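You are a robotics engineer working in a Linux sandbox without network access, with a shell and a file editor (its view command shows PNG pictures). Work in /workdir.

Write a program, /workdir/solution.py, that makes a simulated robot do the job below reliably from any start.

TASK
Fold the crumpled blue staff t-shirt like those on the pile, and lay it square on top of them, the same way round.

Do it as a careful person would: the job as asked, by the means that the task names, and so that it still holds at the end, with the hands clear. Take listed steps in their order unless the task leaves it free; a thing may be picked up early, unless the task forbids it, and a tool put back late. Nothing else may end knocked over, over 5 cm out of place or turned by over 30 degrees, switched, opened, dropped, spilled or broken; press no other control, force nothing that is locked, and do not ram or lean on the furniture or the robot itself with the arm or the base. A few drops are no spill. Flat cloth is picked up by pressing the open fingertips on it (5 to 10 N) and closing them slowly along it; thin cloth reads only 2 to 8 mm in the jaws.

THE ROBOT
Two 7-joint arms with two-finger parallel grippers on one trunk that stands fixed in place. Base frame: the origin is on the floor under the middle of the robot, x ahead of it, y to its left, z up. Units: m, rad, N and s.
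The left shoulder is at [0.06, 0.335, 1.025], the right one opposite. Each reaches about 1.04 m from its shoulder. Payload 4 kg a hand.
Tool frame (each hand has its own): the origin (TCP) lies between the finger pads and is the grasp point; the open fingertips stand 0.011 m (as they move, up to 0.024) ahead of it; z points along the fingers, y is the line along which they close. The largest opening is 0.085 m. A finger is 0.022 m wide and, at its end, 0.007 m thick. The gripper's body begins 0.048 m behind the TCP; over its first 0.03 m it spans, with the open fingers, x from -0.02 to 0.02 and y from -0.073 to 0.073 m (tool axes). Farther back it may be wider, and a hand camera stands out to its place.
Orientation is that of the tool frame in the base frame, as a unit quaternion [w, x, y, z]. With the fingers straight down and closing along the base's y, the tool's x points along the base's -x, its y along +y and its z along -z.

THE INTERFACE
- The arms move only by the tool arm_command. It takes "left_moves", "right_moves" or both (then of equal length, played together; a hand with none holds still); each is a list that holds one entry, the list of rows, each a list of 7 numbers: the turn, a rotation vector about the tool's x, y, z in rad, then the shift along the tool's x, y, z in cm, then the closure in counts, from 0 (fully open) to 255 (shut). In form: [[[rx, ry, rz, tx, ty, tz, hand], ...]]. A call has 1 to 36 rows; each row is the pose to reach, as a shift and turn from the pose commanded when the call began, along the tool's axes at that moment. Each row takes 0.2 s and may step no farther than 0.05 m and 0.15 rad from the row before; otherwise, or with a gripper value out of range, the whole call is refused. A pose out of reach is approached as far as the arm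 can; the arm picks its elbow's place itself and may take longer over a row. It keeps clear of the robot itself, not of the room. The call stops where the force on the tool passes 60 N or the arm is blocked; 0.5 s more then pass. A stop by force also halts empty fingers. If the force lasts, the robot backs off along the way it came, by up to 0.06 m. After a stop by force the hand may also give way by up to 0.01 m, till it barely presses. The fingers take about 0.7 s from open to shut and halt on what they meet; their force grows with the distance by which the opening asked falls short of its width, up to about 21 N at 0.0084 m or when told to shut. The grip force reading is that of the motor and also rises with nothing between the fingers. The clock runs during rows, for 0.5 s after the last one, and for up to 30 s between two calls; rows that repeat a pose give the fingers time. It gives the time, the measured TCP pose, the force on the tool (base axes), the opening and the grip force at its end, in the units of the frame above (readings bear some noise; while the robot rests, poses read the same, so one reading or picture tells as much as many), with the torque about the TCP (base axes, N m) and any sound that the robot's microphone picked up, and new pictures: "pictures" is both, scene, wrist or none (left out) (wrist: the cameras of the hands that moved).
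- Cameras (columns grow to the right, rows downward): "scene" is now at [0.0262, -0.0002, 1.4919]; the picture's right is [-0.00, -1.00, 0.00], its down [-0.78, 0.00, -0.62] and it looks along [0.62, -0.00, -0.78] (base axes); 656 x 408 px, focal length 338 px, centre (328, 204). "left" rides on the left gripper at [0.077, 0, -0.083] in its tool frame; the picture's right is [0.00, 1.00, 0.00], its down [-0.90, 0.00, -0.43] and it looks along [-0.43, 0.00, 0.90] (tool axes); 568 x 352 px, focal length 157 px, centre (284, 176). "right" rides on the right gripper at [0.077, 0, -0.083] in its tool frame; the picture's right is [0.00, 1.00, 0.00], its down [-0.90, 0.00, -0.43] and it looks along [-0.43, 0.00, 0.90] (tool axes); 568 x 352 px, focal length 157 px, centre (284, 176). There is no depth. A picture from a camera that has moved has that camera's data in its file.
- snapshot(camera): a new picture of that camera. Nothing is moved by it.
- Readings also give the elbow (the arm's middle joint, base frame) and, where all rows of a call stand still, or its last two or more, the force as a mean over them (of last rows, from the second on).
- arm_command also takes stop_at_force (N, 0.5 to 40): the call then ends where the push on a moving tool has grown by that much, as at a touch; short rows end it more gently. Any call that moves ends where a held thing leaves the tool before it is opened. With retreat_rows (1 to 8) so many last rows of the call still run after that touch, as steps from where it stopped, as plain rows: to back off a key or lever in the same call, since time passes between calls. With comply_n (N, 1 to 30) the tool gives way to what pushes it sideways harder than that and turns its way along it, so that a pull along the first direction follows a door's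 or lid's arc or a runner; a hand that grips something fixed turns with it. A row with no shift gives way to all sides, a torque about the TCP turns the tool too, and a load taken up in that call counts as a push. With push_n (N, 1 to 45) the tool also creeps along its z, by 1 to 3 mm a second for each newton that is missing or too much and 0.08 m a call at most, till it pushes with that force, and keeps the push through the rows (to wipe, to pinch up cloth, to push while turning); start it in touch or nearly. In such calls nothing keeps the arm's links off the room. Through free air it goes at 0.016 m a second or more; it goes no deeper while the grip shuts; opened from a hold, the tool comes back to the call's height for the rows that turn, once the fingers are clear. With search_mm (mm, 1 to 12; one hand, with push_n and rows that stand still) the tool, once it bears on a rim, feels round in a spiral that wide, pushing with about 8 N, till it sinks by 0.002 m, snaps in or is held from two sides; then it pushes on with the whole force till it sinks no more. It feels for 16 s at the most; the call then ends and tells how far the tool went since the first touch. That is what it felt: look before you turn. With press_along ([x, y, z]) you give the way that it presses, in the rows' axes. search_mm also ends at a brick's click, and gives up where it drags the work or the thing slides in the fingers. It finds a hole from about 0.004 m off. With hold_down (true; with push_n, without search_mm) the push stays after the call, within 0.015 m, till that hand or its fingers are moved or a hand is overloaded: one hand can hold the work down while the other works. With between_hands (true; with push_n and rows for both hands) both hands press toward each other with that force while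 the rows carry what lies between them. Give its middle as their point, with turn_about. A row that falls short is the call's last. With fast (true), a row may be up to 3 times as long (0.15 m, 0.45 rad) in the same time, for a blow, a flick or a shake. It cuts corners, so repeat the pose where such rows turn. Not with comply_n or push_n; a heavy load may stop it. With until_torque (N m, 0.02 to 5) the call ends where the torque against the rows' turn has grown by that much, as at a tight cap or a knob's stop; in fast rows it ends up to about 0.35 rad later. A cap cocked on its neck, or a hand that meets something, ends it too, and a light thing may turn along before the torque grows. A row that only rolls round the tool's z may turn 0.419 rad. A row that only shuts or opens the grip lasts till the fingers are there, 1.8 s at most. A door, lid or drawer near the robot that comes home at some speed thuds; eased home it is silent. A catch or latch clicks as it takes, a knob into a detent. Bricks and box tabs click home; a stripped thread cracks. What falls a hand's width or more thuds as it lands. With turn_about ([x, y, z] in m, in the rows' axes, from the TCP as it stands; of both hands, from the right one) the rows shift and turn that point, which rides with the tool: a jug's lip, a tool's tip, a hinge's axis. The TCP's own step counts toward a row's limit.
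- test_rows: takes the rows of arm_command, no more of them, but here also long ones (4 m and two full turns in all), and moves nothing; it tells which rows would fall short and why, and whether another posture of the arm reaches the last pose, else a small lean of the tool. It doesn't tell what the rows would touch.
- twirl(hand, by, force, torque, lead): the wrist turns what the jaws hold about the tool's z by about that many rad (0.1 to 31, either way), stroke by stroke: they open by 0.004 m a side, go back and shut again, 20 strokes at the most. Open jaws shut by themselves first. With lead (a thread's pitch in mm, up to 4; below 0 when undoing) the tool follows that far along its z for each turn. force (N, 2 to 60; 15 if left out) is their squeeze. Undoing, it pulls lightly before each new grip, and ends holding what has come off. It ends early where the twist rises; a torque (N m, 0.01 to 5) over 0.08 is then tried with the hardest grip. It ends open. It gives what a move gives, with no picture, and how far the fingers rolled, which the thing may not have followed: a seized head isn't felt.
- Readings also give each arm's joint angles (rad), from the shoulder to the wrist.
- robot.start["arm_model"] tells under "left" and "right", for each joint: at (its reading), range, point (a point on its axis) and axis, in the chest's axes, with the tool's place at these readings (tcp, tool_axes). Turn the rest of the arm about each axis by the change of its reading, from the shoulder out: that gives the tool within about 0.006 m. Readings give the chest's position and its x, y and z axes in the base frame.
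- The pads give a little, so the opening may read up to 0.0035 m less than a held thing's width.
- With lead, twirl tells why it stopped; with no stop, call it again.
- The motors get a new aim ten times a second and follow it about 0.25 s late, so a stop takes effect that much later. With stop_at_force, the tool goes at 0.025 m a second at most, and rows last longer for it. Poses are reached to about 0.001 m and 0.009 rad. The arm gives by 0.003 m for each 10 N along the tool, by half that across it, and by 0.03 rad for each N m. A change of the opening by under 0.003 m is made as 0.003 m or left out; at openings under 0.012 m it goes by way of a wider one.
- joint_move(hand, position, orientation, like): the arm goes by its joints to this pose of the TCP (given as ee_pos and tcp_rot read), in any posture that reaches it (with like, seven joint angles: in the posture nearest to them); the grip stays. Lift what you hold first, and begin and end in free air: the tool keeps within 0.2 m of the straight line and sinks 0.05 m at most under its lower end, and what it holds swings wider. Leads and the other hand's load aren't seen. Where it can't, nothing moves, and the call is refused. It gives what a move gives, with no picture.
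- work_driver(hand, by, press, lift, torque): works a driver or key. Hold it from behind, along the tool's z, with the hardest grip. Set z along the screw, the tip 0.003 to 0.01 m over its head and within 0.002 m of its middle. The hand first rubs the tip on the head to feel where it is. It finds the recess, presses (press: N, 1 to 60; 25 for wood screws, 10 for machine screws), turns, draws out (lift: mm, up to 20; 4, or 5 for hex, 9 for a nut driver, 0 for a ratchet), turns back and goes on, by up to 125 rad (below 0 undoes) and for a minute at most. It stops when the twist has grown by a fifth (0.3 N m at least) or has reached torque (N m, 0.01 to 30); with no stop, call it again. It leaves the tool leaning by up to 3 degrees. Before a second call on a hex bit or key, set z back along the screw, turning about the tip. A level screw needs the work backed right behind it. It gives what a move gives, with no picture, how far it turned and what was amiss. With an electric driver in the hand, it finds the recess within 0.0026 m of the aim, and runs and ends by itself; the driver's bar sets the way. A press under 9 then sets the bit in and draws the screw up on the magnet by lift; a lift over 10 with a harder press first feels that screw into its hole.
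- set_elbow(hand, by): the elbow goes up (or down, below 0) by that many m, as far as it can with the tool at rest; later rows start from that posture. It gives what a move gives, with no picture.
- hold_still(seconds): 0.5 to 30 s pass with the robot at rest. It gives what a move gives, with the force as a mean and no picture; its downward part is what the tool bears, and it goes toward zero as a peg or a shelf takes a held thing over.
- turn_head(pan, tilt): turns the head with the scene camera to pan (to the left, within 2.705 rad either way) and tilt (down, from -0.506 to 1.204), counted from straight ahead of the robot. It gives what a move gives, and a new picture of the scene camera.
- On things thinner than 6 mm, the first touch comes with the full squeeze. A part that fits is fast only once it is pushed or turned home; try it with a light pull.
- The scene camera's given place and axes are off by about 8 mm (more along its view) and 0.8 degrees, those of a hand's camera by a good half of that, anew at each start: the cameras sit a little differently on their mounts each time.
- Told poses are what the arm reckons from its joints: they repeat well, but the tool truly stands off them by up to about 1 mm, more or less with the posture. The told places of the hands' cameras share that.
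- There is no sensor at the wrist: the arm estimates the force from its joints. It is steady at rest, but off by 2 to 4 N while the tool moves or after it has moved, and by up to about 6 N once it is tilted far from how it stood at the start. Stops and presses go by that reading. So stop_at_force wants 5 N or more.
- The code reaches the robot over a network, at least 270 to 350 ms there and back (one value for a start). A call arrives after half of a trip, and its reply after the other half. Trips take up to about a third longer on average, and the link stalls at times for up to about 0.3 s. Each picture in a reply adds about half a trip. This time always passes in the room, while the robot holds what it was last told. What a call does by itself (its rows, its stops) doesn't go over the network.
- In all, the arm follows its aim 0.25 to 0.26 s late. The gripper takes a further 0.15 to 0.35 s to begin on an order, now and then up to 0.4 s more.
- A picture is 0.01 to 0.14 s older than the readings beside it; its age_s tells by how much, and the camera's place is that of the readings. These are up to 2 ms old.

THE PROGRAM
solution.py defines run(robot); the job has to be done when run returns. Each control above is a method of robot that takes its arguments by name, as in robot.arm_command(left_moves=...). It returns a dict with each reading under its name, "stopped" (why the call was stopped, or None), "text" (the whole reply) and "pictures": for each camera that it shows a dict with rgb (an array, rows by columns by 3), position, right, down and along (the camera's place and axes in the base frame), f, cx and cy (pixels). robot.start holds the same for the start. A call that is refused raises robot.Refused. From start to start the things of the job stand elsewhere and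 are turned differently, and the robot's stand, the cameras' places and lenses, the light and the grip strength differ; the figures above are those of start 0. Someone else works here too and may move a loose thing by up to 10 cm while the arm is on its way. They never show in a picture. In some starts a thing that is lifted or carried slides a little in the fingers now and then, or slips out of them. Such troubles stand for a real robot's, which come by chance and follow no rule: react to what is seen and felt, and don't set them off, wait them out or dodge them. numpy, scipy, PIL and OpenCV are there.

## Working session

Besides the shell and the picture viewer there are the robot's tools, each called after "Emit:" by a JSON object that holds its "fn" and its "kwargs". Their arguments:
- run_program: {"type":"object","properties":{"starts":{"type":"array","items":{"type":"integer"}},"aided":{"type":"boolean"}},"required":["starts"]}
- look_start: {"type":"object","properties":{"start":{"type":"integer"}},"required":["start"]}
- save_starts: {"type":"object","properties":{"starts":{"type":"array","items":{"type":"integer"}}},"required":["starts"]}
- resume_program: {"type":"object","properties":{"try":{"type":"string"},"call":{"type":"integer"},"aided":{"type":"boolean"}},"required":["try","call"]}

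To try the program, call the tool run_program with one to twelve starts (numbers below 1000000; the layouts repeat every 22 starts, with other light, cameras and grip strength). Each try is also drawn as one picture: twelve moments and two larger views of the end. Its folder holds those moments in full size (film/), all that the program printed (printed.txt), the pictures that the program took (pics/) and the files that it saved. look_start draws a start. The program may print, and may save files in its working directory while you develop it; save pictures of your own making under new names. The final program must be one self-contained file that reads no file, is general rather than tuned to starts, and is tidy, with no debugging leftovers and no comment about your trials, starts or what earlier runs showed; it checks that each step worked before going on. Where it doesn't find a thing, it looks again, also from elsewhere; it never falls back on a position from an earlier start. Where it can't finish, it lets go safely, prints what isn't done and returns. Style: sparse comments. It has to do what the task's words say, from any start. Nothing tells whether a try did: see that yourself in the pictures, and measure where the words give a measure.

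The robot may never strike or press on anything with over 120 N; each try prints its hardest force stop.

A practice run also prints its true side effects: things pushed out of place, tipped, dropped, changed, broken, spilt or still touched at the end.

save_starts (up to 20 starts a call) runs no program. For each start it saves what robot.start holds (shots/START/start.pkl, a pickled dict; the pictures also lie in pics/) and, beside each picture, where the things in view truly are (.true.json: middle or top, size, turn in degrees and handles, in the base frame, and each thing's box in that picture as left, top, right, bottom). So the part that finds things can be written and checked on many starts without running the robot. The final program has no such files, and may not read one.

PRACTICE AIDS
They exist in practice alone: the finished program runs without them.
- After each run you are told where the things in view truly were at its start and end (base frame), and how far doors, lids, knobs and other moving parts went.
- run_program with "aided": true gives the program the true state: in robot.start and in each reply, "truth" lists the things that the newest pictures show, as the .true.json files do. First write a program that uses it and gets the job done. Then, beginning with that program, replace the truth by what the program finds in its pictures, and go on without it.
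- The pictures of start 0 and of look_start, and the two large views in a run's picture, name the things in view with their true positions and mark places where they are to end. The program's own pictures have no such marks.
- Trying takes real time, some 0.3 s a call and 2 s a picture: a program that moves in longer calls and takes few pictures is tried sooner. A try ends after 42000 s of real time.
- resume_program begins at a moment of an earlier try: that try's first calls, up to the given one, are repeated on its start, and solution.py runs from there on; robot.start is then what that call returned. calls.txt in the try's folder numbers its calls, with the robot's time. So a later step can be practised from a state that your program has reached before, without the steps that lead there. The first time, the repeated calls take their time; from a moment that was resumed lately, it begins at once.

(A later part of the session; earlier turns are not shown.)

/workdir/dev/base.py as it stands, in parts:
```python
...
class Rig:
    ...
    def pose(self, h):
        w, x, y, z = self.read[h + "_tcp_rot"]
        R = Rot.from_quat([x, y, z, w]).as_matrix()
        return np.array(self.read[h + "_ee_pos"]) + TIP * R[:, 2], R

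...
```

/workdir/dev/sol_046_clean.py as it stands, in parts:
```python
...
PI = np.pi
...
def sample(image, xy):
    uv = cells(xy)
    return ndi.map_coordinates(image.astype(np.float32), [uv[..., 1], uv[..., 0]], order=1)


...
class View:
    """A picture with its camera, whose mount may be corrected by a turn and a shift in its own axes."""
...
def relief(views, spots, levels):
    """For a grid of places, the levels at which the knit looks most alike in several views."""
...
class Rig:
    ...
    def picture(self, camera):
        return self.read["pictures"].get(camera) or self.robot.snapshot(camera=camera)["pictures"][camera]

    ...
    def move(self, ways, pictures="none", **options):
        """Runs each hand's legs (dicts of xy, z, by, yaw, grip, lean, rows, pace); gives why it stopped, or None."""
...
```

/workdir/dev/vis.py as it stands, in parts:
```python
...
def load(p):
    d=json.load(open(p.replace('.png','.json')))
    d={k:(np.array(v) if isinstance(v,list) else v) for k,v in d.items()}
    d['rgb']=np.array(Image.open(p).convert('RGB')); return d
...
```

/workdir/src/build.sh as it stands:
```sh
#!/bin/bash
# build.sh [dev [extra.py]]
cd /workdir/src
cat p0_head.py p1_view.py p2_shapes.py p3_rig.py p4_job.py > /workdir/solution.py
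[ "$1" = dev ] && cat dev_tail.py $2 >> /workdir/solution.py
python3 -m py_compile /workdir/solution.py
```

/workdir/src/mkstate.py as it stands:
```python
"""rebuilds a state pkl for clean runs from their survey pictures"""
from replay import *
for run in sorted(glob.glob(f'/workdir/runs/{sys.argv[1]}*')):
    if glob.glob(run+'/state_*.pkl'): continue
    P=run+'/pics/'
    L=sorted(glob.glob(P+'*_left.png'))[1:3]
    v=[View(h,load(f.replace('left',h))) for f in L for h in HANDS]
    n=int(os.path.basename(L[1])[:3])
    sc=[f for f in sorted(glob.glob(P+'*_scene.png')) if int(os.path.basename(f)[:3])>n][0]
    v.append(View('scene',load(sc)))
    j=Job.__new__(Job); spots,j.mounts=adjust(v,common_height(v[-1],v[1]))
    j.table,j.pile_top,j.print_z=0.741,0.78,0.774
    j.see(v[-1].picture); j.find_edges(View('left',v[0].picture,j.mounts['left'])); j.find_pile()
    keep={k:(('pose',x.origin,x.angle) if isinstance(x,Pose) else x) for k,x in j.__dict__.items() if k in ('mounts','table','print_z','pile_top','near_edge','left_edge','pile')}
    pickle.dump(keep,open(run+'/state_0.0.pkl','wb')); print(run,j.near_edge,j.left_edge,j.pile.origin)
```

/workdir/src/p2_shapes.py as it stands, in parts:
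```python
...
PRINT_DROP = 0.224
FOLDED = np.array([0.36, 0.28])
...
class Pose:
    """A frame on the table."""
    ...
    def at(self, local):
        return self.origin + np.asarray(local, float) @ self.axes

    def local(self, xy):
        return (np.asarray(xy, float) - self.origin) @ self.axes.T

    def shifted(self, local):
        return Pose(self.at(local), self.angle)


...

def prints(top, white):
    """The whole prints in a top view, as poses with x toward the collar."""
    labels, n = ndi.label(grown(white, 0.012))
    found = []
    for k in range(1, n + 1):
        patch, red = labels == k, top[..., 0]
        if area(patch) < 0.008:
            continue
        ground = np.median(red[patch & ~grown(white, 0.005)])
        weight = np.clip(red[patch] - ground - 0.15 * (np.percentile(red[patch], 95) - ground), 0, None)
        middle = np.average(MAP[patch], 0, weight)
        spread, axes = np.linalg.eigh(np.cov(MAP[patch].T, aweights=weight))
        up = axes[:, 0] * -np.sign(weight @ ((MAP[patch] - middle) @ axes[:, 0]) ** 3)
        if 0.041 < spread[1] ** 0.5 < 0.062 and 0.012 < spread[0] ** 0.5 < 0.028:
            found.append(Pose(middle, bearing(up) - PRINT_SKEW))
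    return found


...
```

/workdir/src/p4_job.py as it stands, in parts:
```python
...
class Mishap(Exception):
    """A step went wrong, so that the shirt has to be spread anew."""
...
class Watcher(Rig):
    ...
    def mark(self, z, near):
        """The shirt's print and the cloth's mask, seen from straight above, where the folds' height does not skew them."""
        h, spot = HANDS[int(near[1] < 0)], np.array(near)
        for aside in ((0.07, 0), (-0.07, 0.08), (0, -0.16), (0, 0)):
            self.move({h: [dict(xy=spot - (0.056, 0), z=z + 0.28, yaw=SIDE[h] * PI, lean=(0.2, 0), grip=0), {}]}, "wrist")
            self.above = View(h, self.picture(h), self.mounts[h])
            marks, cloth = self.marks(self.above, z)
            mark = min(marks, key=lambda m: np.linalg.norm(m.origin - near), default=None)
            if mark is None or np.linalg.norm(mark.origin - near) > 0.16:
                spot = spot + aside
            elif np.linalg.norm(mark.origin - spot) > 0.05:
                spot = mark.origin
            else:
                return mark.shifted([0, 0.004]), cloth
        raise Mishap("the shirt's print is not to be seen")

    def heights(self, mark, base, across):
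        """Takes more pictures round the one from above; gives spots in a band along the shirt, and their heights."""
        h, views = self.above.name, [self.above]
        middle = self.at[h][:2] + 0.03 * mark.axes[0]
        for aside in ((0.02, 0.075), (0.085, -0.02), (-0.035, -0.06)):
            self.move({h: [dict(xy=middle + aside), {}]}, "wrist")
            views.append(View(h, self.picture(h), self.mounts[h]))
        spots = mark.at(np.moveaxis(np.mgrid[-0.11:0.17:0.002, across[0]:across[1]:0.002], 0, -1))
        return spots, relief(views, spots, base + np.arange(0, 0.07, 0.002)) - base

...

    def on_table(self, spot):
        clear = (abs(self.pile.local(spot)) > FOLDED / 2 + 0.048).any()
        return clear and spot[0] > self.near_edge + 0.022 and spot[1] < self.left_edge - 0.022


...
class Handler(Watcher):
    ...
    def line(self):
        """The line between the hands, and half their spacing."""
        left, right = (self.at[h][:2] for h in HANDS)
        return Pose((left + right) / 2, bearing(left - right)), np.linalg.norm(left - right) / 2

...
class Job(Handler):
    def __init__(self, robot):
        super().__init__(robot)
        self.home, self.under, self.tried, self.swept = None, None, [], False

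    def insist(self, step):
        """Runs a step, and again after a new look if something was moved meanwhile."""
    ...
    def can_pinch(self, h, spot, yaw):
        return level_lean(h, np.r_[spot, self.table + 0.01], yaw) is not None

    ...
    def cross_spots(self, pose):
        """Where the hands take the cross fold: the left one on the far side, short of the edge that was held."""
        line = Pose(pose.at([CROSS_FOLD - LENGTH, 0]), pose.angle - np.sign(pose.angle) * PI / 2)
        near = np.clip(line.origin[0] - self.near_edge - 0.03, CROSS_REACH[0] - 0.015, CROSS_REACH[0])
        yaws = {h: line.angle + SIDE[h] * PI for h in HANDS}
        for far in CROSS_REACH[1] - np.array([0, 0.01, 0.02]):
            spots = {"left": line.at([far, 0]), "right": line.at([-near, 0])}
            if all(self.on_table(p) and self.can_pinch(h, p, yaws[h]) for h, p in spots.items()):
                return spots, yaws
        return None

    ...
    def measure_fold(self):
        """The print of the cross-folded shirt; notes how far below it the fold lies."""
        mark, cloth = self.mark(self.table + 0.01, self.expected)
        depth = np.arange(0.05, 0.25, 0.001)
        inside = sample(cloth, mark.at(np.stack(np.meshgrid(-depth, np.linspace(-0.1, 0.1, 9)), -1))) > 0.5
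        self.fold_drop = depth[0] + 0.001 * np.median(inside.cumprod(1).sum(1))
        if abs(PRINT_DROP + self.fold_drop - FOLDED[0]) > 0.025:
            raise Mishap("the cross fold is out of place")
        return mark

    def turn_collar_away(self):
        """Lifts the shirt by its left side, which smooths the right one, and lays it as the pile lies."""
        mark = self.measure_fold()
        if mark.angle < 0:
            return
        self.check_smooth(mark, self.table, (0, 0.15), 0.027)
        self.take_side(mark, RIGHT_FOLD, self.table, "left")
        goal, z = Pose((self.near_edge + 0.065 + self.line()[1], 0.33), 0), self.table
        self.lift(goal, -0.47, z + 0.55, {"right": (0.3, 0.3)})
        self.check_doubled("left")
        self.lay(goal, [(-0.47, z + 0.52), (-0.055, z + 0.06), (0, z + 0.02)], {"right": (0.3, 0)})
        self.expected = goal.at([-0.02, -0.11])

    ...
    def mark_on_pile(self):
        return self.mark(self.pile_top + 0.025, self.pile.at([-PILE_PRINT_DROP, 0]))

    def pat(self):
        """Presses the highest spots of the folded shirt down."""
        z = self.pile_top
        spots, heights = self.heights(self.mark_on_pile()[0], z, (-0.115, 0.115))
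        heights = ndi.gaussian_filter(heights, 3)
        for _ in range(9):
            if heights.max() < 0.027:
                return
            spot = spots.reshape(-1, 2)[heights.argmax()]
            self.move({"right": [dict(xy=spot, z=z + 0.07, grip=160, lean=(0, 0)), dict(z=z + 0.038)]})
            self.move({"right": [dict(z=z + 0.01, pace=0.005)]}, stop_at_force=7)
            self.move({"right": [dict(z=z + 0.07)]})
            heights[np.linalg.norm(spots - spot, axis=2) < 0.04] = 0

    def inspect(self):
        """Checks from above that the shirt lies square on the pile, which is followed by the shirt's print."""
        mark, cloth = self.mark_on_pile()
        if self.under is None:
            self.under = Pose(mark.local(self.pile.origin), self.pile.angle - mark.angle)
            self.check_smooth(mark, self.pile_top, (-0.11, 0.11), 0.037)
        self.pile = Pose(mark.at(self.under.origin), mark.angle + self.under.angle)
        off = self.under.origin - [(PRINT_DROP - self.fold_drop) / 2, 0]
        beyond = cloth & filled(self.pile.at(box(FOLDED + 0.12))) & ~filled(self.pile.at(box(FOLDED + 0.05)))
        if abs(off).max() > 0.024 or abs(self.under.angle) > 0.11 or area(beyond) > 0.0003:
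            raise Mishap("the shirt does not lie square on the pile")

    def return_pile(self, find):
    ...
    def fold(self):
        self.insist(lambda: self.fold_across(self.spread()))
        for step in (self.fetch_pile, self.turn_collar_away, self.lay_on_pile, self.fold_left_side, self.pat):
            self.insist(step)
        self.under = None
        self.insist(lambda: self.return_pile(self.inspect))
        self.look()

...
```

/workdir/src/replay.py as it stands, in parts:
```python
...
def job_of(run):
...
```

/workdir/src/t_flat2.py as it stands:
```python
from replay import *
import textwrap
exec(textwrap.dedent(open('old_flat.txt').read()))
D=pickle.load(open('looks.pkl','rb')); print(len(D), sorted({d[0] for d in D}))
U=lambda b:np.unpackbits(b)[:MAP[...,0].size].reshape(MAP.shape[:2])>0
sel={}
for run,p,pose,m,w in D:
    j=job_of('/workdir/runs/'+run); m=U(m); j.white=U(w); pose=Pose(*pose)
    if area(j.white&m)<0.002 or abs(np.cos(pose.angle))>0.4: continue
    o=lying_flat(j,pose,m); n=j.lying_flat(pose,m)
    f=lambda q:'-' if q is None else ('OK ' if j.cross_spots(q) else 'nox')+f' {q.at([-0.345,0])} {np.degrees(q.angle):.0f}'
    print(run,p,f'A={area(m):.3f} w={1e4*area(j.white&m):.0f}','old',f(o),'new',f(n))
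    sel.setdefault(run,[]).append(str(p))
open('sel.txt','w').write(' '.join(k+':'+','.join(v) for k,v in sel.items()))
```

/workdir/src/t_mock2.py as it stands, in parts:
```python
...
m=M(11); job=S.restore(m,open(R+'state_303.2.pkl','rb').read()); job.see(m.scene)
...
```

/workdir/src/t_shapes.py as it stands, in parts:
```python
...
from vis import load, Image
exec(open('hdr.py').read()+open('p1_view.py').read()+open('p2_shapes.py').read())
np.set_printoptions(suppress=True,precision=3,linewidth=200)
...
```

View /workdir/pics/t.png

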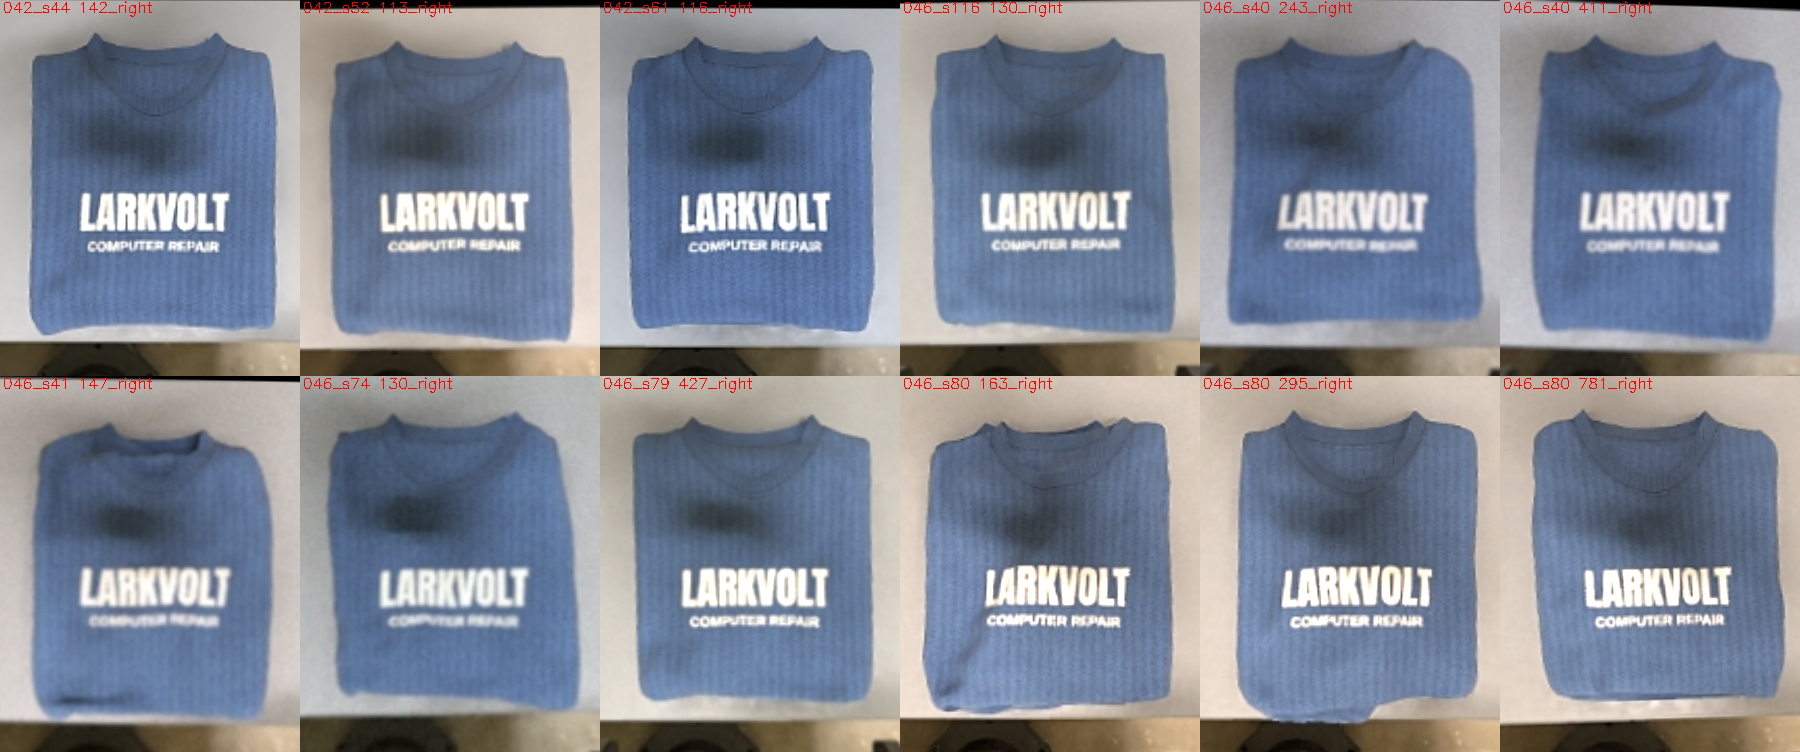

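```bash
cd /workdir/src; python3 - <<'EOF'
s=open('p2_shapes.py').read()
s=s.replace('''def prints(top, white):''','''def depths(mask, pose, across):
    """How far a mask reaches along a pose's x, at each of the offsets across that."""
    steps = np.arange(0.05, 0.25, 0.001)
    inside = sample(mask, pose.at(np.stack(np.meshgrid(steps, across), -1))) > 0.5
    return steps[0] + 0.001 * inside.cumprod(1).sum(1)


def raggedness(mask, pose):
    """By how much the mask's edge ahead of a pose departs from a straight line."""
    across = np.linspace(-0.11, 0.11, 23)
    edge = depths(mask, pose, across)
    return np.ptp(edge - np.polyval(np.polyfit(across, edge, 1), across))


def prints(top, white):''')
open('p2_shapes.py','w').write(s)
s=open('p4_job.py').read()
s=s.replace('''            self.above = View(h, self.picture(h), self.mounts[h])
            marks, cloth = self.marks(self.above, z)
''','''            self.above = [View(h, self.picture(h), self.mounts[h])]
            marks, cloth = self.marks(self.above[0], z)
''')
old=s[s.index("    def heights(self"):s.index("    def on_table")]
new='''    def heights(self, mark, base, along, across):
        """Spots in a band of the shirt and their heights, from the picture above the print and three more round it."""
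        h = self.above[0].name
        middle = self.at[h][:2] + 0.03 * mark.axes[0]
        for aside in ((0.02, 0.075), (0.085, -0.02), (-0.035, -0.06))[len(self.above) - 1:]:
            self.move({h: [dict(xy=middle + aside), {}]}, "wrist")
            self.above.append(View(h, self.picture(h), self.mounts[h]))
        spots = mark.at(np.moveaxis(np.mgrid[along[0]:along[1]:0.002, across[0]:across[1]:0.002], 0, -1))
        return spots, relief(self.above, spots, base + np.arange(0, 0.07, 0.002)) - base

    def check_smooth(self, mark, base, across, limit):
        """Limits the height of a band that ends short of the cross fold's bulge."""
        height = np.percentile(self.heights(mark, base, (-0.09, 0.17), across)[1], 98)
        if height > limit:
            raise Mishap(f"the shirt has wrinkles, {height:.3f} m high")

'''
s=s.replace(old,new)
old=s[s.index("        depth = np.arange(0.05, 0.25, 0.001)"):s.index("        if abs(PRINT_DROP + self.fold_drop - FOLDED[0])")]
s=s.replace(old,"        self.fold_drop = np.median(depths(cloth, Pose(mark.origin, mark.angle + PI), np.linspace(-0.1, 0.1, 9)))\n")
s=s.replace("(0, 0.15), 0.027)","(0, 0.15), 0.029)")
old=s[s.index("    def pat(self)"):s.index("        self.pile = Pose(mark.at(self.under.origin)")]
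new='''    def pat(self, mark, limit):
        """Presses the folded shirt down where it is higher than the limit; tells whether it was anywhere."""
        z, pats = self.pile_top, 0
        spots, heights = self.heights(mark, z, (-0.11, 0.17), (-0.115, 0.115))
        heights = ndi.gaussian_filter(heights, 3)
        while pats < 9 and heights.max() > limit:
            spot, pats = spots.reshape(-1, 2)[heights.argmax()], pats + 1
            self.move({"right": [dict(xy=spot, z=z + 0.07, grip=160, lean=(0, 0)), dict(z=z + 0.038)]})
            self.move({"right": [dict(z=z + 0.01, pace=0.005)]}, stop_at_force=7)
            self.move({"right": [dict(z=z + 0.07)]})
            heights[np.linalg.norm(spots - spot, axis=2) < 0.04] = 0
        return pats > 0

    def neaten(self):
        """Pats the folded shirt flat, checks its top, collar and edges, and notes where the pile lies under its print."""
        mark, cloth = self.mark_on_pile()
        for limit in (0.027, 0.034):
            if self.pat(mark, limit):
                mark, cloth = self.mark_on_pile()
        self.check_smooth(mark, self.pile_top, (-0.11, 0.11), 0.039)
        neck = np.median(self.heights(mark, self.pile_top - 0.02, (0.15, 0.2), (-0.04, 0.04))[1], axis=1)
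        if neck[5:9].mean() - neck[17:21].mean() > 0.016:
            raise Mishap("the collar is rolled under")
        if max(raggedness(cloth, Pose(mark.at([0.03, 0]), mark.angle + turn)) for turn in (PI / 2, PI, -PI / 2)) > 0.018:
            raise Mishap("a part of the shirt sticks out")
        self.under = Pose(mark.local(self.pile.origin), self.pile.angle - mark.angle)

    def inspect(self):
        """Checks from above that the shirt lies square on the pile, which is followed by the shirt's print."""
        mark, cloth = self.mark_on_pile()
'''
s=s.replace(old,new)
s=s.replace("self.fold_left_side, self.pat):","self.fold_left_side, self.neaten):").replace("        self.under = None\n        self.insist(lambda: self.return_pile(self.inspect))","        self.insist(lambda: self.return_pile(self.inspect))")
s=s.replace("self.home, self.under, self.tried, self.swept = None, None, [], False","self.home, self.tried, self.swept = None, [], False")
open('p4_job.py','w').write(s)
EOF
cat > t_neat.py <<'EOF'
from t_over import *
for pat in sys.argv[1:]:
  for run in sorted(glob.glob(f'/workdir/runs/{pat}*')):
    if not glob.glob(run+'/state_*.pkl'): continue
    j=job_of(run); gs=[]
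    for f in sorted(glob.glob(run+'/pics/*_right.png')):
        n=int(os.path.basename(f)[:3]); p=load(f)
        if n<6 or p['along'][2]>-0.93 or p['position'][2]<1.19: continue
        if gs and n-gs[-1][-1][0]<=2 and len(gs[-1])<4: gs[-1].append((n,f))
        else: gs.append([(n,f)])
    for g in gs:
        if len(g)<4: continue
        j.above=[View('right',load(f),j.mounts['right']) for n,f in g]; z=j.pile_top+0.025
        marks,cloth=j.marks(j.above[0],z)
        if not marks: continue
        mark=min(marks,key=lambda m:np.linalg.norm(m.origin-j.above[0].position[:2])).shifted([0,0.004])
        j.at={'right':np.zeros(7)}; moves=[]; j.move=lambda *a,**k:moves.append(1); j.mark_on_pile=lambda:(mark,cloth)
        try: j.neaten(); r='ok'
        except Mishap as e: r=str(e)
        neck=np.median(j.heights(mark, j.pile_top - 0.02, (0.15, 0.2), (-0.04, 0.04))[1], axis=1)
        print(os.path.basename(run),g[0][0],len(moves)//3,f'p98 {np.percentile(j.heights(mark,j.pile_top,(-0.09,0.17),(-0.11,0.11))[1],98):.3f} neck {neck[5:9].mean()-neck[17:21].mean():.3f}',np.array([raggedness(cloth, Pose(mark.at([0.03, 0]), mark.angle + turn)) for turn in (PI / 2, PI, -PI / 2)]),r)
EOF
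python3 t_neat.py 042 046; python3 t_flat2.py | grep -v "new -" ; cat t_mock2.py | head -70
```

```text
042_start44 109 12 p98 0.036 neck 0.007 [0.004 0.011 0.004] ok
042_start44 142 10 p98 0.032 neck 0.004 [0.003 0.008 0.004] ok
042_start52 79 18 p98 0.044 neck 0.005 [0.003 0.008 0.004] the shirt has wrinkles, 0.044 m high
042_start52 113 10 p98 0.032 neck 0.006 [0.005 0.008 0.003] ok
042_start61 82 18 p98 0.042 neck 0.005 [0.003 0.007 0.003] the shirt has wrinkles, 0.042 m high
042_start61 116 9 p98 0.034 neck 0.005 [0.003 0.007 0.003] ok
046_start116 96 15 p98 0.038 neck 0.009 [0.004 0.009 0.003] ok
046_start116 130 6 p98 0.030 neck 0.008 [0.006 0.007 0.003] ok
046_start40 211 18 p98 0.048 neck 0.006 [0.004 0.006 0.005] the shirt has wrinkles, 0.048 m high
046_start40 243 14 p98 0.036 neck 0.004 [0.003 0.004 0.006] ok
046_start40 380 15 p98 0.038 neck 0.003 [0.005 0.006 0.005] ok
046_start40 411 11 p98 0.032 neck 0.006 [0.007 0.006 0.004] ok
046_start41 114 18 p98 0.042 neck 0.018 [0.005 0.013 0.01 ] the shirt has wrinkles, 0.042 m high
046_start41 147 11 p98 0.032 neck 0.016 [0.005 0.009 0.01 ] the collar is rolled under
046_start74 96 12 p98 0.036 neck 0.005 [0.007 0.009 0.008] ok
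046_start74 130 11 p98 0.030 neck 0.003 [0.008 0.008 0.008] ok
046_start79 417 3 p98 0.028 neck 0.008 [0.003 0.012 0.003] ok
046_start79 427 3 p98 0.024 neck 0.010 [0.003 0.009 0.002] ok
046_start80 130 18 p98 0.046 neck 0.000 [0.006 0.007 0.002] the shirt has wrinkles, 0.046 m high
046_start80 163 12 p98 0.038 neck 0.002 [0.004 0.008 0.005] ok
046_start80 263 18 p98 0.048 neck 0.004 [0.003 0.032 0.004] the shirt has wrinkles, 0.048 m high
046_start80 295 15 p98 0.040 neck 0.003 [0.003 0.033 0.003] the shirt has wrinkles, 0.040 m high
046_start80 750 13 p98 0.040 neck 0.004 [0.008 0.013 0.007] the shirt has wrinkles, 0.040 m high
046_start80 781 5 p98 0.030 neck 0.002 [0.007 0.009 0.005] ok
139 ['042_start44', '042_start48', '042_start52', '042_start54', '042_start61', '046_start116', '046_start40', '046_start41', '046_start74', '046_start79', '046_start80']
042_start44 60 A=0.324 w=76 old OK  [0.757 0.092] 91 new OK  [0.753 0.092] 91
042_start48 33 A=0.321 w=82 old OK  [0.765 0.078] 94 new OK  [0.728 0.077] 90
042_start48 127 A=0.314 w=87 old - new OK  [0.743 0.077] 88
042_start48 145 A=0.321 w=82 old OK  [0.773 0.079] 91 new OK  [0.762 0.078] 90
042_start52 28 A=0.308 w=94 old OK  [0.743 0.041] 91 new OK  [0.749 0.041] 92
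042_start54 28 A=0.293 w=83 old - new OK  [0.733 0.065] 92
042_start61 28 A=0.312 w=84 old OK  [0.737 0.068] 88 new OK  [0.745 0.068] 89
046_start116 40 A=0.321 w=87 old OK  [0.726 0.182] 85 new OK  [0.728 0.182] 86
046_start40 38 A=0.310 w=82 old - new OK  [0.746 0.032] 92
046_start40 58 A=0.322 w=80 old OK  [0.746 0.039] 88 new OK  [0.744 0.039] 89
046_start40 171 A=0.317 w=84 old OK  [0.739 0.069] -85 new OK  [0.749 0.07 ] -86
046_start40 336 A=0.305 w=72 old OK  [0.777 0.093] -84 new OK  [0.794 0.095] -82
046_start41 34 A=0.295 w=85 old - new OK  [0.742 0.064] 92
046_start74 34 A=0.304 w=74 old OK  [0.713 0.007] 89 new OK  [0.727 0.007] 92
046_start79 34 A=0.299 w=81 old - new OK  [0.732 0.021] 90
046_start79 280 A=0.301 w=78 old - new OK  [ 0.728 -0.01 ] 87
046_start79 369 A=0.304 w=82 old OK  [0.745 0.027] 88 new OK  [0.749 0.027] 89
046_start80 34 A=0.319 w=77 old nox [0.708 0.2  ] 88 new OK  [0.726 0.2  ] 90
046_start80 200 A=0.337 w=98 old nox [0.786 0.211] -105 new nox [0.795 0.208] -105
046_start80 221 A=0.315 w=93 old OK  [0.756 0.159] -91 new OK  [0.752 0.159] -90
046_start80 690 A=0.305 w=77 old OK  [0.767 0.176] -87 new OK  [0.785 0.178] -87
046_start80 706 A=0.315 w=95 old OK  [0.74  0.184] -90 new OK  [0.732 0.184] -91
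import sys,pickle,os; sys.path.insert(0,'/workdir/dev'); sys.path.insert(0,'/workdir')
from vis import load
from mock import Mock
import numpy as np
os.makedirs('/tmp/mock',exist_ok=True); os.chdir('/tmp/mock')
import solution as S
S.DEV_PICS=False
R='/workdir/runs/040_start11/'
class M(Mock):
    def __init__(m,i):
        super().__init__(i); m.w=0; m.scene=load(R+'pics/100_scene.png'); m.r['stopped']=None; m.r.pop('truth')
    def arm_command(m,**k):
        r=super().arm_command(**k); r['stopped']=None; r['pictures']={'scene':m.scene}
        if k.get('pictures')=='wrist':
            r['pictures']={'right':load(f'{R}pics/{101+m.w%4}_right.png')}; m.w+=1
        return r
m=M(11); job=S.restore(m,open(R+'state_303.2.pkl','rb').read()); job.see(m.scene)
job.look(); job.pat(); job.under=None; job.inspect(); job.look()
job.fold_across(S.Pose([0.742,0.428],np.radians(89)))
job.fold_across(S.Pose([0.742,-0.18],np.radians(-92)))
```

```bash
cd /workdir/src; python3 - <<'EOF'
s=open('p4_job.py').read()
s=s.replace("neck[17:21].mean() > 0.016","neck[17:21].mean() > 0.0135")
s=s.replace('''            if all(self.on_table(p) and self.can_pinch(h, p, yaws[h]) for h, p in spots.items()):
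''','''            on_cloth = sample(self.cloth, line.at([(far + 0.008, 0)])).item() > 0.5
            if on_cloth and all(self.on_table(p) and self.can_pinch(h, p, yaws[h]) for h, p in spots.items()):
''')
open('p4_job.py','w').write(s)
EOF
python3 t_flat2.py | grep -c "new OK"; sed -i 's/job.pat(); job.under=None; job.inspect()/job.neaten(); job.inspect()/; /fold_across/d' t_mock2.py; ./build.sh dev; python3 t_mock2.py 2>&1 | cut -c1-110 | grep -v '^\[pat' | tail -30; ./build.sh; python3 -m pyflakes /workdir/solution.py; awk 'length>128' /workdir/solution.py | wc -l; diff /workdir/dev/sol_046_clean.py /workdir/solution.py
```

```text
0
[look] t=3.7 real=0  | l [0.48 0.62 1.05] e=0/0 F=[0. 0. 0.] g=85.0 | r [ 0.42 -0.68  1.05] e=0/0 F=[0. 0. 0.]
      corners=[[0.787,-0.287,0.755],[0.736,0.276,0.783],[0.634,0.24,0.749],[0.726,-0.309,0.754]] top_z=0.801 o
Traceback (most recent call last):
  File "/workdir/src/t_mock2.py", line 18, in <module>
    job.look(); job.neaten(); job.inspect(); job.look()
    ~~~~~~~~^^
  File "/workdir/solution.py", line 1238, in _look2
    _look(self, *a)
    ~~~~~^^^^^^^^^^
  File "/workdir/solution.py", line 555, in look
    self.unwind(h)
    ~~~~~~~~~~~^^^
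  File "/workdir/solution.py", line 521, in unwind
    reply = self.robot.joint_move(hand=h, position=(state[:3] - TIP * R[:, 2]).tolist(),
            ^^^^^^^^^^^^^^^^^^^^^
  File "/workdir/solution.py", line 1254, in __getattr__
    def __getattr__(r, k): return getattr(robot, k)
                                  ~~~~~~~^^^^^^^^^^
AttributeError: 'M' object has no attribute 'joint_move'
0
302a303,316
> def depths(mask, pose, across):
>     """How far a mask reaches along a pose's x, at each of the offsets across that."""
>     steps = np.arange(0.05, 0.25, 0.001)
>     inside = sample(mask, pose.at(np.stack(np.meshgrid(steps, across), -1))) > 0.5
>     return steps[0] + 0.001 * inside.cumprod(1).sum(1)
> 
> 
> def raggedness(mask, pose):
>     """By how much the mask's edge ahead of a pose departs from a straight line."""
>     across = np.linspace(-0.11, 0.11, 23)
>     edge = depths(mask, pose, across)
>     return np.ptp(edge - np.polyval(np.polyfit(across, edge, 1), across))
> 
> 
651,652c665,666
<             self.above = View(h, self.picture(h), self.mounts[h])
<             marks, cloth = self.marks(self.above, z)
---
>             self.above = [View(h, self.picture(h), self.mounts[h])]
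>             marks, cloth = self.marks(self.above[0], z)
662,664c676,678
<     def heights(self, mark, base, across):
<         """Takes more pictures round the one from above; gives spots in a band along the shirt, and their heights."""
<         h, views = self.above.name, [self.above]
---
>     def heights(self, mark, base, along, across):
>         """Spots in a band of the shirt and their heights, from the picture above the print and three more round it."""
>         h = self.above[0].name
666c680
<         for aside in ((0.02, 0.075), (0.085, -0.02), (-0.035, -0.06)):
---
>         for aside in ((0.02, 0.075), (0.085, -0.02), (-0.035, -0.06))[len(self.above) - 1:]:
668,670c682,684
<             views.append(View(h, self.picture(h), self.mounts[h]))
<         spots = mark.at(np.moveaxis(np.mgrid[-0.11:0.17:0.002, across[0]:across[1]:0.002], 0, -1))
<         return spots, relief(views, spots, base + np.arange(0, 0.07, 0.002)) - base
---
>             self.above.append(View(h, self.picture(h), self.mounts[h]))
>         spots = mark.at(np.moveaxis(np.mgrid[along[0]:along[1]:0.002, across[0]:across[1]:0.002], 0, -1))
>         return spots, relief(self.above, spots, base + np.arange(0, 0.07, 0.002)) - base
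673,674c687,688
<         """Limits the height of the band, but for its end on the cross fold's bulge."""
<         height = np.percentile(self.heights(mark, base, across)[1][10:], 98)
---
>         """Limits the height of a band that ends short of the cross fold's bulge."""
>         height = np.percentile(self.heights(mark, base, (-0.09, 0.17), across)[1], 98)
806a821,823
> # Holds on the shirt's left side: x, y and merit.
> SHOULDER_HOLDS = ((-0.12, 0.25, 0.25), (-0.105, 0.228, 0.18), (-0.092, 0.208, 0.1), (-0.08, 0.175, 0), (-0.135, 0.21, -0.3))
> HEM_HOLDS = ((0.017 - LENGTH, 0.21, 0.5), (0.017 - LENGTH, 0.19, 0.3), (0.12 - LENGTH, 0.205, 0))
822c839
<         self.home, self.under, self.tried, self.swept = None, None, [], False
---
>         self.home, self.tried, self.swept = None, [], False
870c887
<             run, height = 0.217 + abs(left[1] + right[1]) / 2, 0.41 + abs(left[1] + right[1]) / 2
---
>             run, height = 0.232 + abs(left[1] + right[1]) / 2, 0.41 + abs(left[1] + right[1]) / 2
885c902
<         if self.swept or width > HALF_BODY - 0.022:
---
>         if self.swept or width > HALF_BODY - 0.025:
896c913
<         """The pose as collar and print have it, if the shirt's body lies flat, print up and across the table."""
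---
>         """The pose as collar, near seam and print have it, if the shirt lies open, print up and across the table."""
899,904c916,922
<         collar, hem = part(model, (x > -0.1) & (abs(y) < 0.17)), part(model, (x < 0.005 - LENGTH) & (abs(y) < 0.18))
<         pose = Pose(edge.snap(collar, pose).origin, pose.angle)
<         body = filled(pose.at(box((LENGTH - 0.13, 0.37)) - [0.03 + LENGTH / 2, 0]))
<         letters = self.white & filled(pose.at(box((0.13, 0.22)) - [PRINT_DROP, 0]))
<         fits = edge.matches(collar, pose, 0.016).mean() > 0.75 and edge.matches(hem, pose, 0.028).mean() > 0.85
<         if area(letters) < 0.003 or not fits or mask[body].mean() < 0.985 or abs(np.cos(pose.angle)) > 0.35:
---
>         collar, seam = (x > -0.1) & (abs(y) < 0.17), (abs(x + 0.45) < 0.15) & (y * pose.angle > 0)
>         pose = edge.snap(part(model, collar | seam), Pose(edge.snap(part(model, collar), pose).origin, pose.angle))
>         body = filled(pose.at(box((0.48, 0.37)) - [0.335, 0]))
>         letters = pose.local(MAP[self.white & filled(pose.at(box((0.13, 0.22)) - [PRINT_DROP, 0]))])
>         fits = all(edge.matches(part(model, p), pose, 0.016).mean() > 0.75 for p in (collar, seam))
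>         lies_open = area(mask) > 0.28 and mask[body].mean() > 0.985 and len(letters) > 480 and letters[:, 1].std() > 0.045
>         if not fits or not lies_open or abs(np.cos(pose.angle)) > 0.35:
906c924
<         return pose.shifted([0.6 * (pose.local(MAP[letters])[:, 0].mean() + PRINT_DROP), 0])
---
>         return pose.shifted(0.6 * (letters.mean(0) + [PRINT_DROP, 0]))
914c932,933
<         def spot(local, within=HALF_SPAN):
---
>         def spot(local):
>             within = 0.2 if abs(local[1]) < 0.18 else HALF_SPAN
922,923c941
<             uppers = [(spot((-0.12, 0.25 * s)), 0.25), (spot((-0.092, 0.208 * s)), 0.1), (spot((-0.08, 0.175 * s), 0.2), 0)]
<             lowers = [(spot((0.017 - LENGTH, 0.21 * s)), 0.5), (spot((0.12 - LENGTH, 0.205 * s)), 0)]
---
>             uppers, lowers = ([(spot((x, s * y)), merit) for x, y, merit in holds] for holds in (SHOULDER_HOLDS, HEM_HOLDS))
925c943
<                 if a is not None and b is not None and np.linalg.norm(a - b) > 0.4:
---
>                 if a is not None and b is not None and np.linalg.norm(a - b) > 0.38:
981c999,1000
<             if all(self.on_table(p) and self.can_pinch(h, p, yaws[h]) for h, p in spots.items()):
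---
>             on_cloth = sample(self.cloth, line.at([(far + 0.008, 0)])).item() > 0.5
>             if on_cloth and all(self.on_table(p) and self.can_pinch(h, p, yaws[h]) for h, p in spots.items()):
1021,1023c1040
<         depth = np.arange(0.05, 0.25, 0.001)
<         inside = sample(cloth, mark.at(np.stack(np.meshgrid(-depth, np.linspace(-0.1, 0.1, 9)), -1))) > 0.5
<         self.fold_drop = depth[0] + 0.001 * np.median(inside.cumprod(1).sum(1))
---
>         self.fold_drop = np.median(depths(cloth, Pose(mark.origin, mark.angle + PI), np.linspace(-0.1, 0.1, 9)))
1033c1050
<         self.check_smooth(mark, self.table, (0, 0.15), 0.027)
---
>         self.check_smooth(mark, self.table, (0, 0.15), 0.029)
1070,1073c1087,1090
<     def pat(self):
<         """Presses the highest spots of the folded shirt down."""
<         z = self.pile_top
<         spots, heights = self.heights(self.mark_on_pile()[0], z, (-0.115, 0.115))
---
>     def pat(self, mark, limit):
>         """Presses the folded shirt down where it is higher than the limit; tells whether it was anywhere."""
>         z, pats = self.pile_top, 0
>         spots, heights = self.heights(mark, z, (-0.11, 0.17), (-0.115, 0.115))
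1075,1078c1092,1093
<         for _ in range(9):
<             if heights.max() < 0.027:
<                 return
<             spot = spots.reshape(-1, 2)[heights.argmax()]
---
>         while pats < 9 and heights.max() > limit:
>             spot, pats = spots.reshape(-1, 2)[heights.argmax()], pats + 1
1082a1098,1112
>         return pats > 0
> 
>     def neaten(self):
>         """Pats the folded shirt flat, checks its top, collar and edges, and notes where the pile lies under its print."""
>         mark, cloth = self.mark_on_pile()
>         for limit in (0.027, 0.034):
>             if self.pat(mark, limit):
>                 mark, cloth = self.mark_on_pile()
>         self.check_smooth(mark, self.pile_top, (-0.11, 0.11), 0.039)
>         neck = np.median(self.heights(mark, self.pile_top - 0.02, (0.15, 0.2), (-0.04, 0.04))[1], axis=1)
>         if neck[5:9].mean() - neck[17:21].mean() > 0.0135:
>             raise Mishap("the collar is rolled under")
>         if max(raggedness(cloth, Pose(mark.at([0.03, 0]), mark.angle + turn)) for turn in (PI / 2, PI, -PI / 2)) > 0.018:
>             raise Mishap("a part of the shirt sticks out")
>         self.under = Pose(mark.local(self.pile.origin), self.pile.angle - mark.angle)
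1087,1089d1116
<         if self.under is None:
<             self.under = Pose(mark.local(self.pile.origin), self.pile.angle - mark.angle)
<             self.check_smooth(mark, self.pile_top, (-0.11, 0.11), 0.037)
1135c1162
<         for step in (self.fetch_pile, self.turn_collar_away, self.lay_on_pile, self.fold_left_side, self.pat):
---
>         for step in (self.fetch_pile, self.turn_collar_away, self.lay_on_pile, self.fold_left_side, self.neaten):
1137d1163
<         self.under = NoneTraceback (most recent call last):
  File "/workdir/src/t_flat2.py", line 12, in <module>
    print(run,p,f'A={area(m):.3f} w={1e4*area(j.white&m):.0f}','old',f(o),'new',f(n))
                                                                     ~^^^
  File "/workdir/src/t_flat2.py", line 11, in <lambda>
    f=lambda q:'-' if q is None else ('OK ' if j.cross_spots(q) else 'nox')+f' {q.at([-0.345,0])} {np.degrees(q.angle):.0f}'
                                               ~~~~~~~~~~~~~^^^
  File "<string>", line 999, in cross_spots
AttributeError: 'Job' object has no attribute 'cloth'
python3.13: No module named pyflakes
```

```bash
cd /workdir/src; sed -i 's/m=U(m); j.white/m=j.cloth=U(m); j.white/' t_flat2.py; python3 t_flat2.py | grep -c "new OK"; sed -i 's/^job.look(); job.neaten/job.drifted=lambda h:False; job.look(); job.neaten/' t_mock2.py; cat >> t_mock2.py <<'EOF'
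EOF
sed -i 's/job.drifted=lambda h:False;/job.drifted=lambda h:False; job.expected=job.pile.origin; job.measure_fold(); m.w=0; job.check_smooth=lambda *a:S.Job.check_smooth(job,*a[:3],1);/' t_mock2.py; ./build.sh dev; python3 t_mock2.py 2>&1 | cut -c1-130 | grep -v '^\[pat' | tail -32; ./build.sh; cp /workdir/solution.py /workdir/dev/sol_047_clean.py; grep -c DEV /workdir/solution.py; df -h /workdir | tail -1
```

```text
21
[mark] t=6.3 real=0  | r [ 0.644 -0.182  1.031] e=0/0 F=[0. 0. 0.] g=85.0 qr=[-0.3,0.5,-0.9,1.4,0.4,1.4,2.6]
  == mark (array([ 0.652, -0.188]), np.float64(3.1)) 
  == measure_fold (array([ 0.652, -0.188]), np.float64(3.1)) 0.14300000000000002
[look] t=10.0 real=0  | l [0.48 0.62 1.05] e=0/0 F=[0. 0. 0.] g=85.0 | r [ 0.42 -0.68  1.05] e=0/0 F=[0. 0. 0.] g=85.0 ql=[-0.1,0.
      corners=[[0.787,-0.287,0.755],[0.736,0.276,0.783],[0.634,0.24,0.749],[0.726,-0.309,0.754]] top_z=0.801 own_corners=[[0.64,-0
[mark] t=13.5 real=0  | r [ 0.596 -0.183  1.085] e=0/0 F=[0. 0. 0.] g=85.0 qr=[-0.3,0.5,-0.9,1.4,0.4,1.4,2.6]
  == mark (array([ 0.652, -0.187]), np.float64(3.2)) 
[heights] t=15.0 real=0  | r [ 0.646 -0.106  1.085] e=0/0 F=[0. 0. 0.] g=85.0 qr=[-0.3,0.5,-0.9,1.4,0.4,1.4,2.6]
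[heights] t=16.7 real=0  | r [ 0.711 -0.201  1.085] e=0/0 F=[0. 0. 0.] g=85.0 qr=[-0.3,0.5,-0.9,1.4,0.4,1.4,2.6]
[heights] t=18.4 real=0  | r [ 0.591 -0.241  1.085] e=0/0 F=[0. 0. 0.] g=85.0 qr=[-0.3,0.5,-0.9,1.4,0.4,1.4,2.6]
  == heights [0.01  0.018 0.026 0.03  0.032 0.034]
[mark] t=67.0 real=1  | r [ 0.596 -0.183  1.085] e=0/0 F=[0. 0. 0.] g=85.0 qr=[-0.3,0.5,-0.9,1.4,0.4,1.4,2.6]
  == mark (array([ 0.652, -0.187]), np.float64(3.2)) 
[heights] t=68.5 real=1  | r [ 0.646 -0.106  1.085] e=0/0 F=[0. 0. 0.] g=85.0 qr=[-0.3,0.5,-0.9,1.4,0.4,1.4,2.6]
[heights] t=70.2 real=1  | r [ 0.711 -0.201  1.085] e=0/0 F=[0. 0. 0.] g=85.0 qr=[-0.3,0.5,-0.9,1.4,0.4,1.4,2.6]
[heights] t=71.9 real=1  | r [ 0.591 -0.241  1.085] e=0/0 F=[0. 0. 0.] g=85.0 qr=[-0.3,0.5,-0.9,1.4,0.4,1.4,2.6]
  == heights [0.01  0.018 0.026 0.03  0.032 0.034]
[mark] t=85.4 real=1  | r [ 0.596 -0.183  1.085] e=0/0 F=[0. 0. 0.] g=85.0 qr=[-0.3,0.5,-0.9,1.4,0.4,1.4,2.6]
  == mark (array([ 0.652, -0.187]), np.float64(3.2)) 
[heights] t=86.9 real=1  | r [ 0.646 -0.106  1.085] e=0/0 F=[0. 0. 0.] g=85.0 qr=[-0.3,0.5,-0.9,1.4,0.4,1.4,2.6]
[heights] t=88.6 real=1  | r [ 0.711 -0.201  1.085] e=0/0 F=[0. 0. 0.] g=85.0 qr=[-0.3,0.5,-0.9,1.4,0.4,1.4,2.6]
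[heights] t=90.3 real=1  | r [ 0.591 -0.241  1.085] e=0/0 F=[0. 0. 0.] g=85.0 qr=[-0.3,0.5,-0.9,1.4,0.4,1.4,2.6]
  == heights [0.01  0.018 0.026 0.03  0.032 0.034]
  == heights [0.022 0.022 0.024 0.026 0.026 0.028]
[mark] t=91.8 real=1  | r [ 0.596 -0.183  1.085] e=0/0 F=[0. 0. 0.] g=85.0 qr=[-0.3,0.5,-0.9,1.4,0.4,1.4,2.6]
  == mark (array([ 0.652, -0.187]), np.float64(3.2)) 
  == inspect None ((array([0.048, 0.002]), np.float64(-2.4)), (array([ 0.7  , -0.182]), np.float64(0.7)))
[look] t=95.3 real=1  | l [0.48 0.62 1.05] e=0/0 F=[0. 0. 0.] g=85.0 | r [ 0.42 -0.68  1.05] e=0/0 F=[0. 0. 0.] g=85.0 ql=[-0.1,0.
      corners=[[0.787,-0.287,0.755],[0.736,0.276,0.783],[0.634,0.24,0.749],[0.726,-0.309,0.754]] top_z=0.801 own_corners=[[0.64,-0
0
/dev/vda        252G  2.4G   79G   3% /
```

Emit:
{"fn": "run_program", "kwargs": {"starts": [20,21,23,47]}}

```text
start 20: the program ran to its end; ended at 448 s after 118 calls; force stops 0; side effects: none; picture: runs/047_start20/film.png
truly, at the start (base frame, m): blue staff t-shirt middle [0.669, 0.01, 0.761], its own corners (two of the hem, then the upper outer ends) [[0.571, -0.079, 0.742], [0.571, -0.113, 0.742], [0.563, 0.127, 0.742], [0.661, 0.239, 0.747]], the middle of its top edge [0.783, 0.159, 0.745], 27% lying open
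truly, at the end (base frame, m): blue staff t-shirt middle [0.69, -0.554, 0.791], its own corners (two of the hem, then the upper outer ends) [[0.841, -0.497, 0.781], [0.817, -0.567, 0.786], [0.737, -0.505, 0.785], [0.746, -0.585, 0.791]], the middle of its top edge [0.873, -0.552, 0.781], 30% lying open; folded blue t-shirt middle [0.712, -0.552, 0.769], turned -91.0 degrees; folded blue t-shirt middle [0.718, -0.559, 0.749], turned -93.0 degrees
Done: the shirt lies folded on the pile.

start 21: the program ran to its end; ended at 377 s after 116 calls; force stops 0; side effects: none; picture: runs/047_start21/film.png
truly, at the start (base frame, m): blue staff t-shirt middle [0.637, -0.031, 0.761], its own corners (two of the hem, then the upper outer ends) [[0.55, -0.131, 0.742], [0.553, -0.164, 0.742], [0.518, 0.074, 0.742], [0.603, 0.195, 0.747]], the middle of its top edge [0.733, 0.129, 0.745], 27% lying open
truly, at the end (base frame, m): blue staff t-shirt middle [0.677, -0.558, 0.791], its own corners (two of the hem, then the upper outer ends) [[0.796, -0.512, 0.789], [0.779, -0.591, 0.789], [0.728, -0.517, 0.781], [0.741, -0.59, 0.787]], the middle of its top edge [0.869, -0.556, 0.782], 29% lying open; folded blue t-shirt middle [0.707, -0.551, 0.769], turned -92.0 degrees; folded blue t-shirt middle [0.713, -0.558, 0.749], turned -94.0 degrees
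Done: the shirt lies folded on the pile.

start 23: the program ran to its end; ended at 941 s after 293 calls; force stops 0; side effects: none; picture: runs/047_start23/film.png
truly, at the start (base frame, m): blue staff t-shirt middle [0.655, 0.03, 0.761], its own corners (two of the hem, then the upper outer ends) [[0.58, -0.079, 0.742], [0.587, -0.112, 0.742], [0.525, 0.12, 0.742], [0.595, 0.251, 0.747]], the middle of its top edge [0.732, 0.2, 0.745], 27% lying open
truly, at the end (base frame, m): blue staff t-shirt middle [0.678, -0.49, 0.791], its own corners (two of the hem, then the upper outer ends) [[0.748, -0.542, 0.784], [0.861, -0.631, 0.787], [0.73, -0.476, 0.78], [0.715, -0.518, 0.789]], the middle of its top edge [0.852, -0.481, 0.783], 28% lying open; folded blue t-shirt middle [0.707, -0.505, 0.769], turned -92.0 degrees
Attempt 1 failed: the pile would not slide back
Done: the shirt lies folded on the pile.

start 47: the program ran to its end; ended at 933 s after 261 calls; force stops 0; side effects: none; picture: runs/047_start47/film.png
truly, at the start (base frame, m): blue staff t-shirt middle [0.641, 0.042, 0.761], its own corners (two of the hem, then the upper outer ends) [[0.547, -0.051, 0.742], [0.547, -0.084, 0.742], [0.531, 0.155, 0.742], [0.624, 0.27, 0.747]], the middle of its top edge [0.749, 0.195, 0.745], 27% lying open; folded blue t-shirt middle [0.71, -0.504, 0.769], turned -89.0 degrees; folded blue t-shirt middle [0.716, -0.512, 0.749], turned -91.0 degrees
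truly, at the end (base frame, m): blue staff t-shirt middle [0.687, -0.516, 0.793], its own corners (two of the hem, then the upper outer ends) [[0.705, -0.468, 0.781], [0.839, -0.622, 0.781], [0.751, -0.479, 0.785], [0.718, -0.501, 0.792]], the middle of its top edge [0.873, -0.491, 0.781], 28% lying open
Attempt 1 failed: the lower layer slipped from the fingers
Done: the shirt lies folded on the pile.
```

```bash
cd /workdir/src; cmp ../solution.py ../dev/sol_047_clean.py && echo same; python3 mkstate.py 047; F=1.6 N=4 python3 t_fin.py 047; python3 t_neat.py 047
```

```text
same
/workdir/runs/047_start20 0.48250000000000004 0.45500000000000007 [ 0.702 -0.549]
/workdir/runs/047_start21 0.48250000000000004 0.45500000000000007 [ 0.71  -0.553]
/workdir/runs/047_start23 0.48000000000000004 0.5125 [ 0.71  -0.507]
/workdir/runs/047_start47 0.48250000000000004 0.5 [ 0.707 -0.503]
047_start20 122 0 p98 0.026 neck 0.008 [0.004 0.006 0.004] ok
047_start21 92 10 p98 0.034 neck 0.000 [0.005 0.013 0.007] ok
047_start21 126 5 p98 0.028 neck 0.002 [0.005 0.011 0.006] ok
047_start23 92 18 p98 0.042 neck 0.005 [0.006 0.007 0.006] the shirt has wrinkles, 0.042 m high
047_start23 126 7 p98 0.030 neck 0.005 [0.003 0.005 0.004] ok
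047_start23 247 18 p98 0.046 neck -0.001 [0.007 0.009 0.005] the shirt has wrinkles, 0.046 m high
047_start23 279 16 p98 0.038 neck -0.002 [0.004 0.013 0.005] ok
047_start23 305 13 p98 0.036 neck -0.002 [0.004 0.011 0.005] ok
047_start47 224 18 p98 0.048 neck 0.002 [0.005 0.005 0.005] the shirt has wrinkles, 0.048 m high
047_start47 256 13 p98 0.038 neck 0.004 [0.005 0.005 0.004] ok
047_start47 273 13 p98 0.038 neck 0.004 [0.005 0.005 0.005] ok
```

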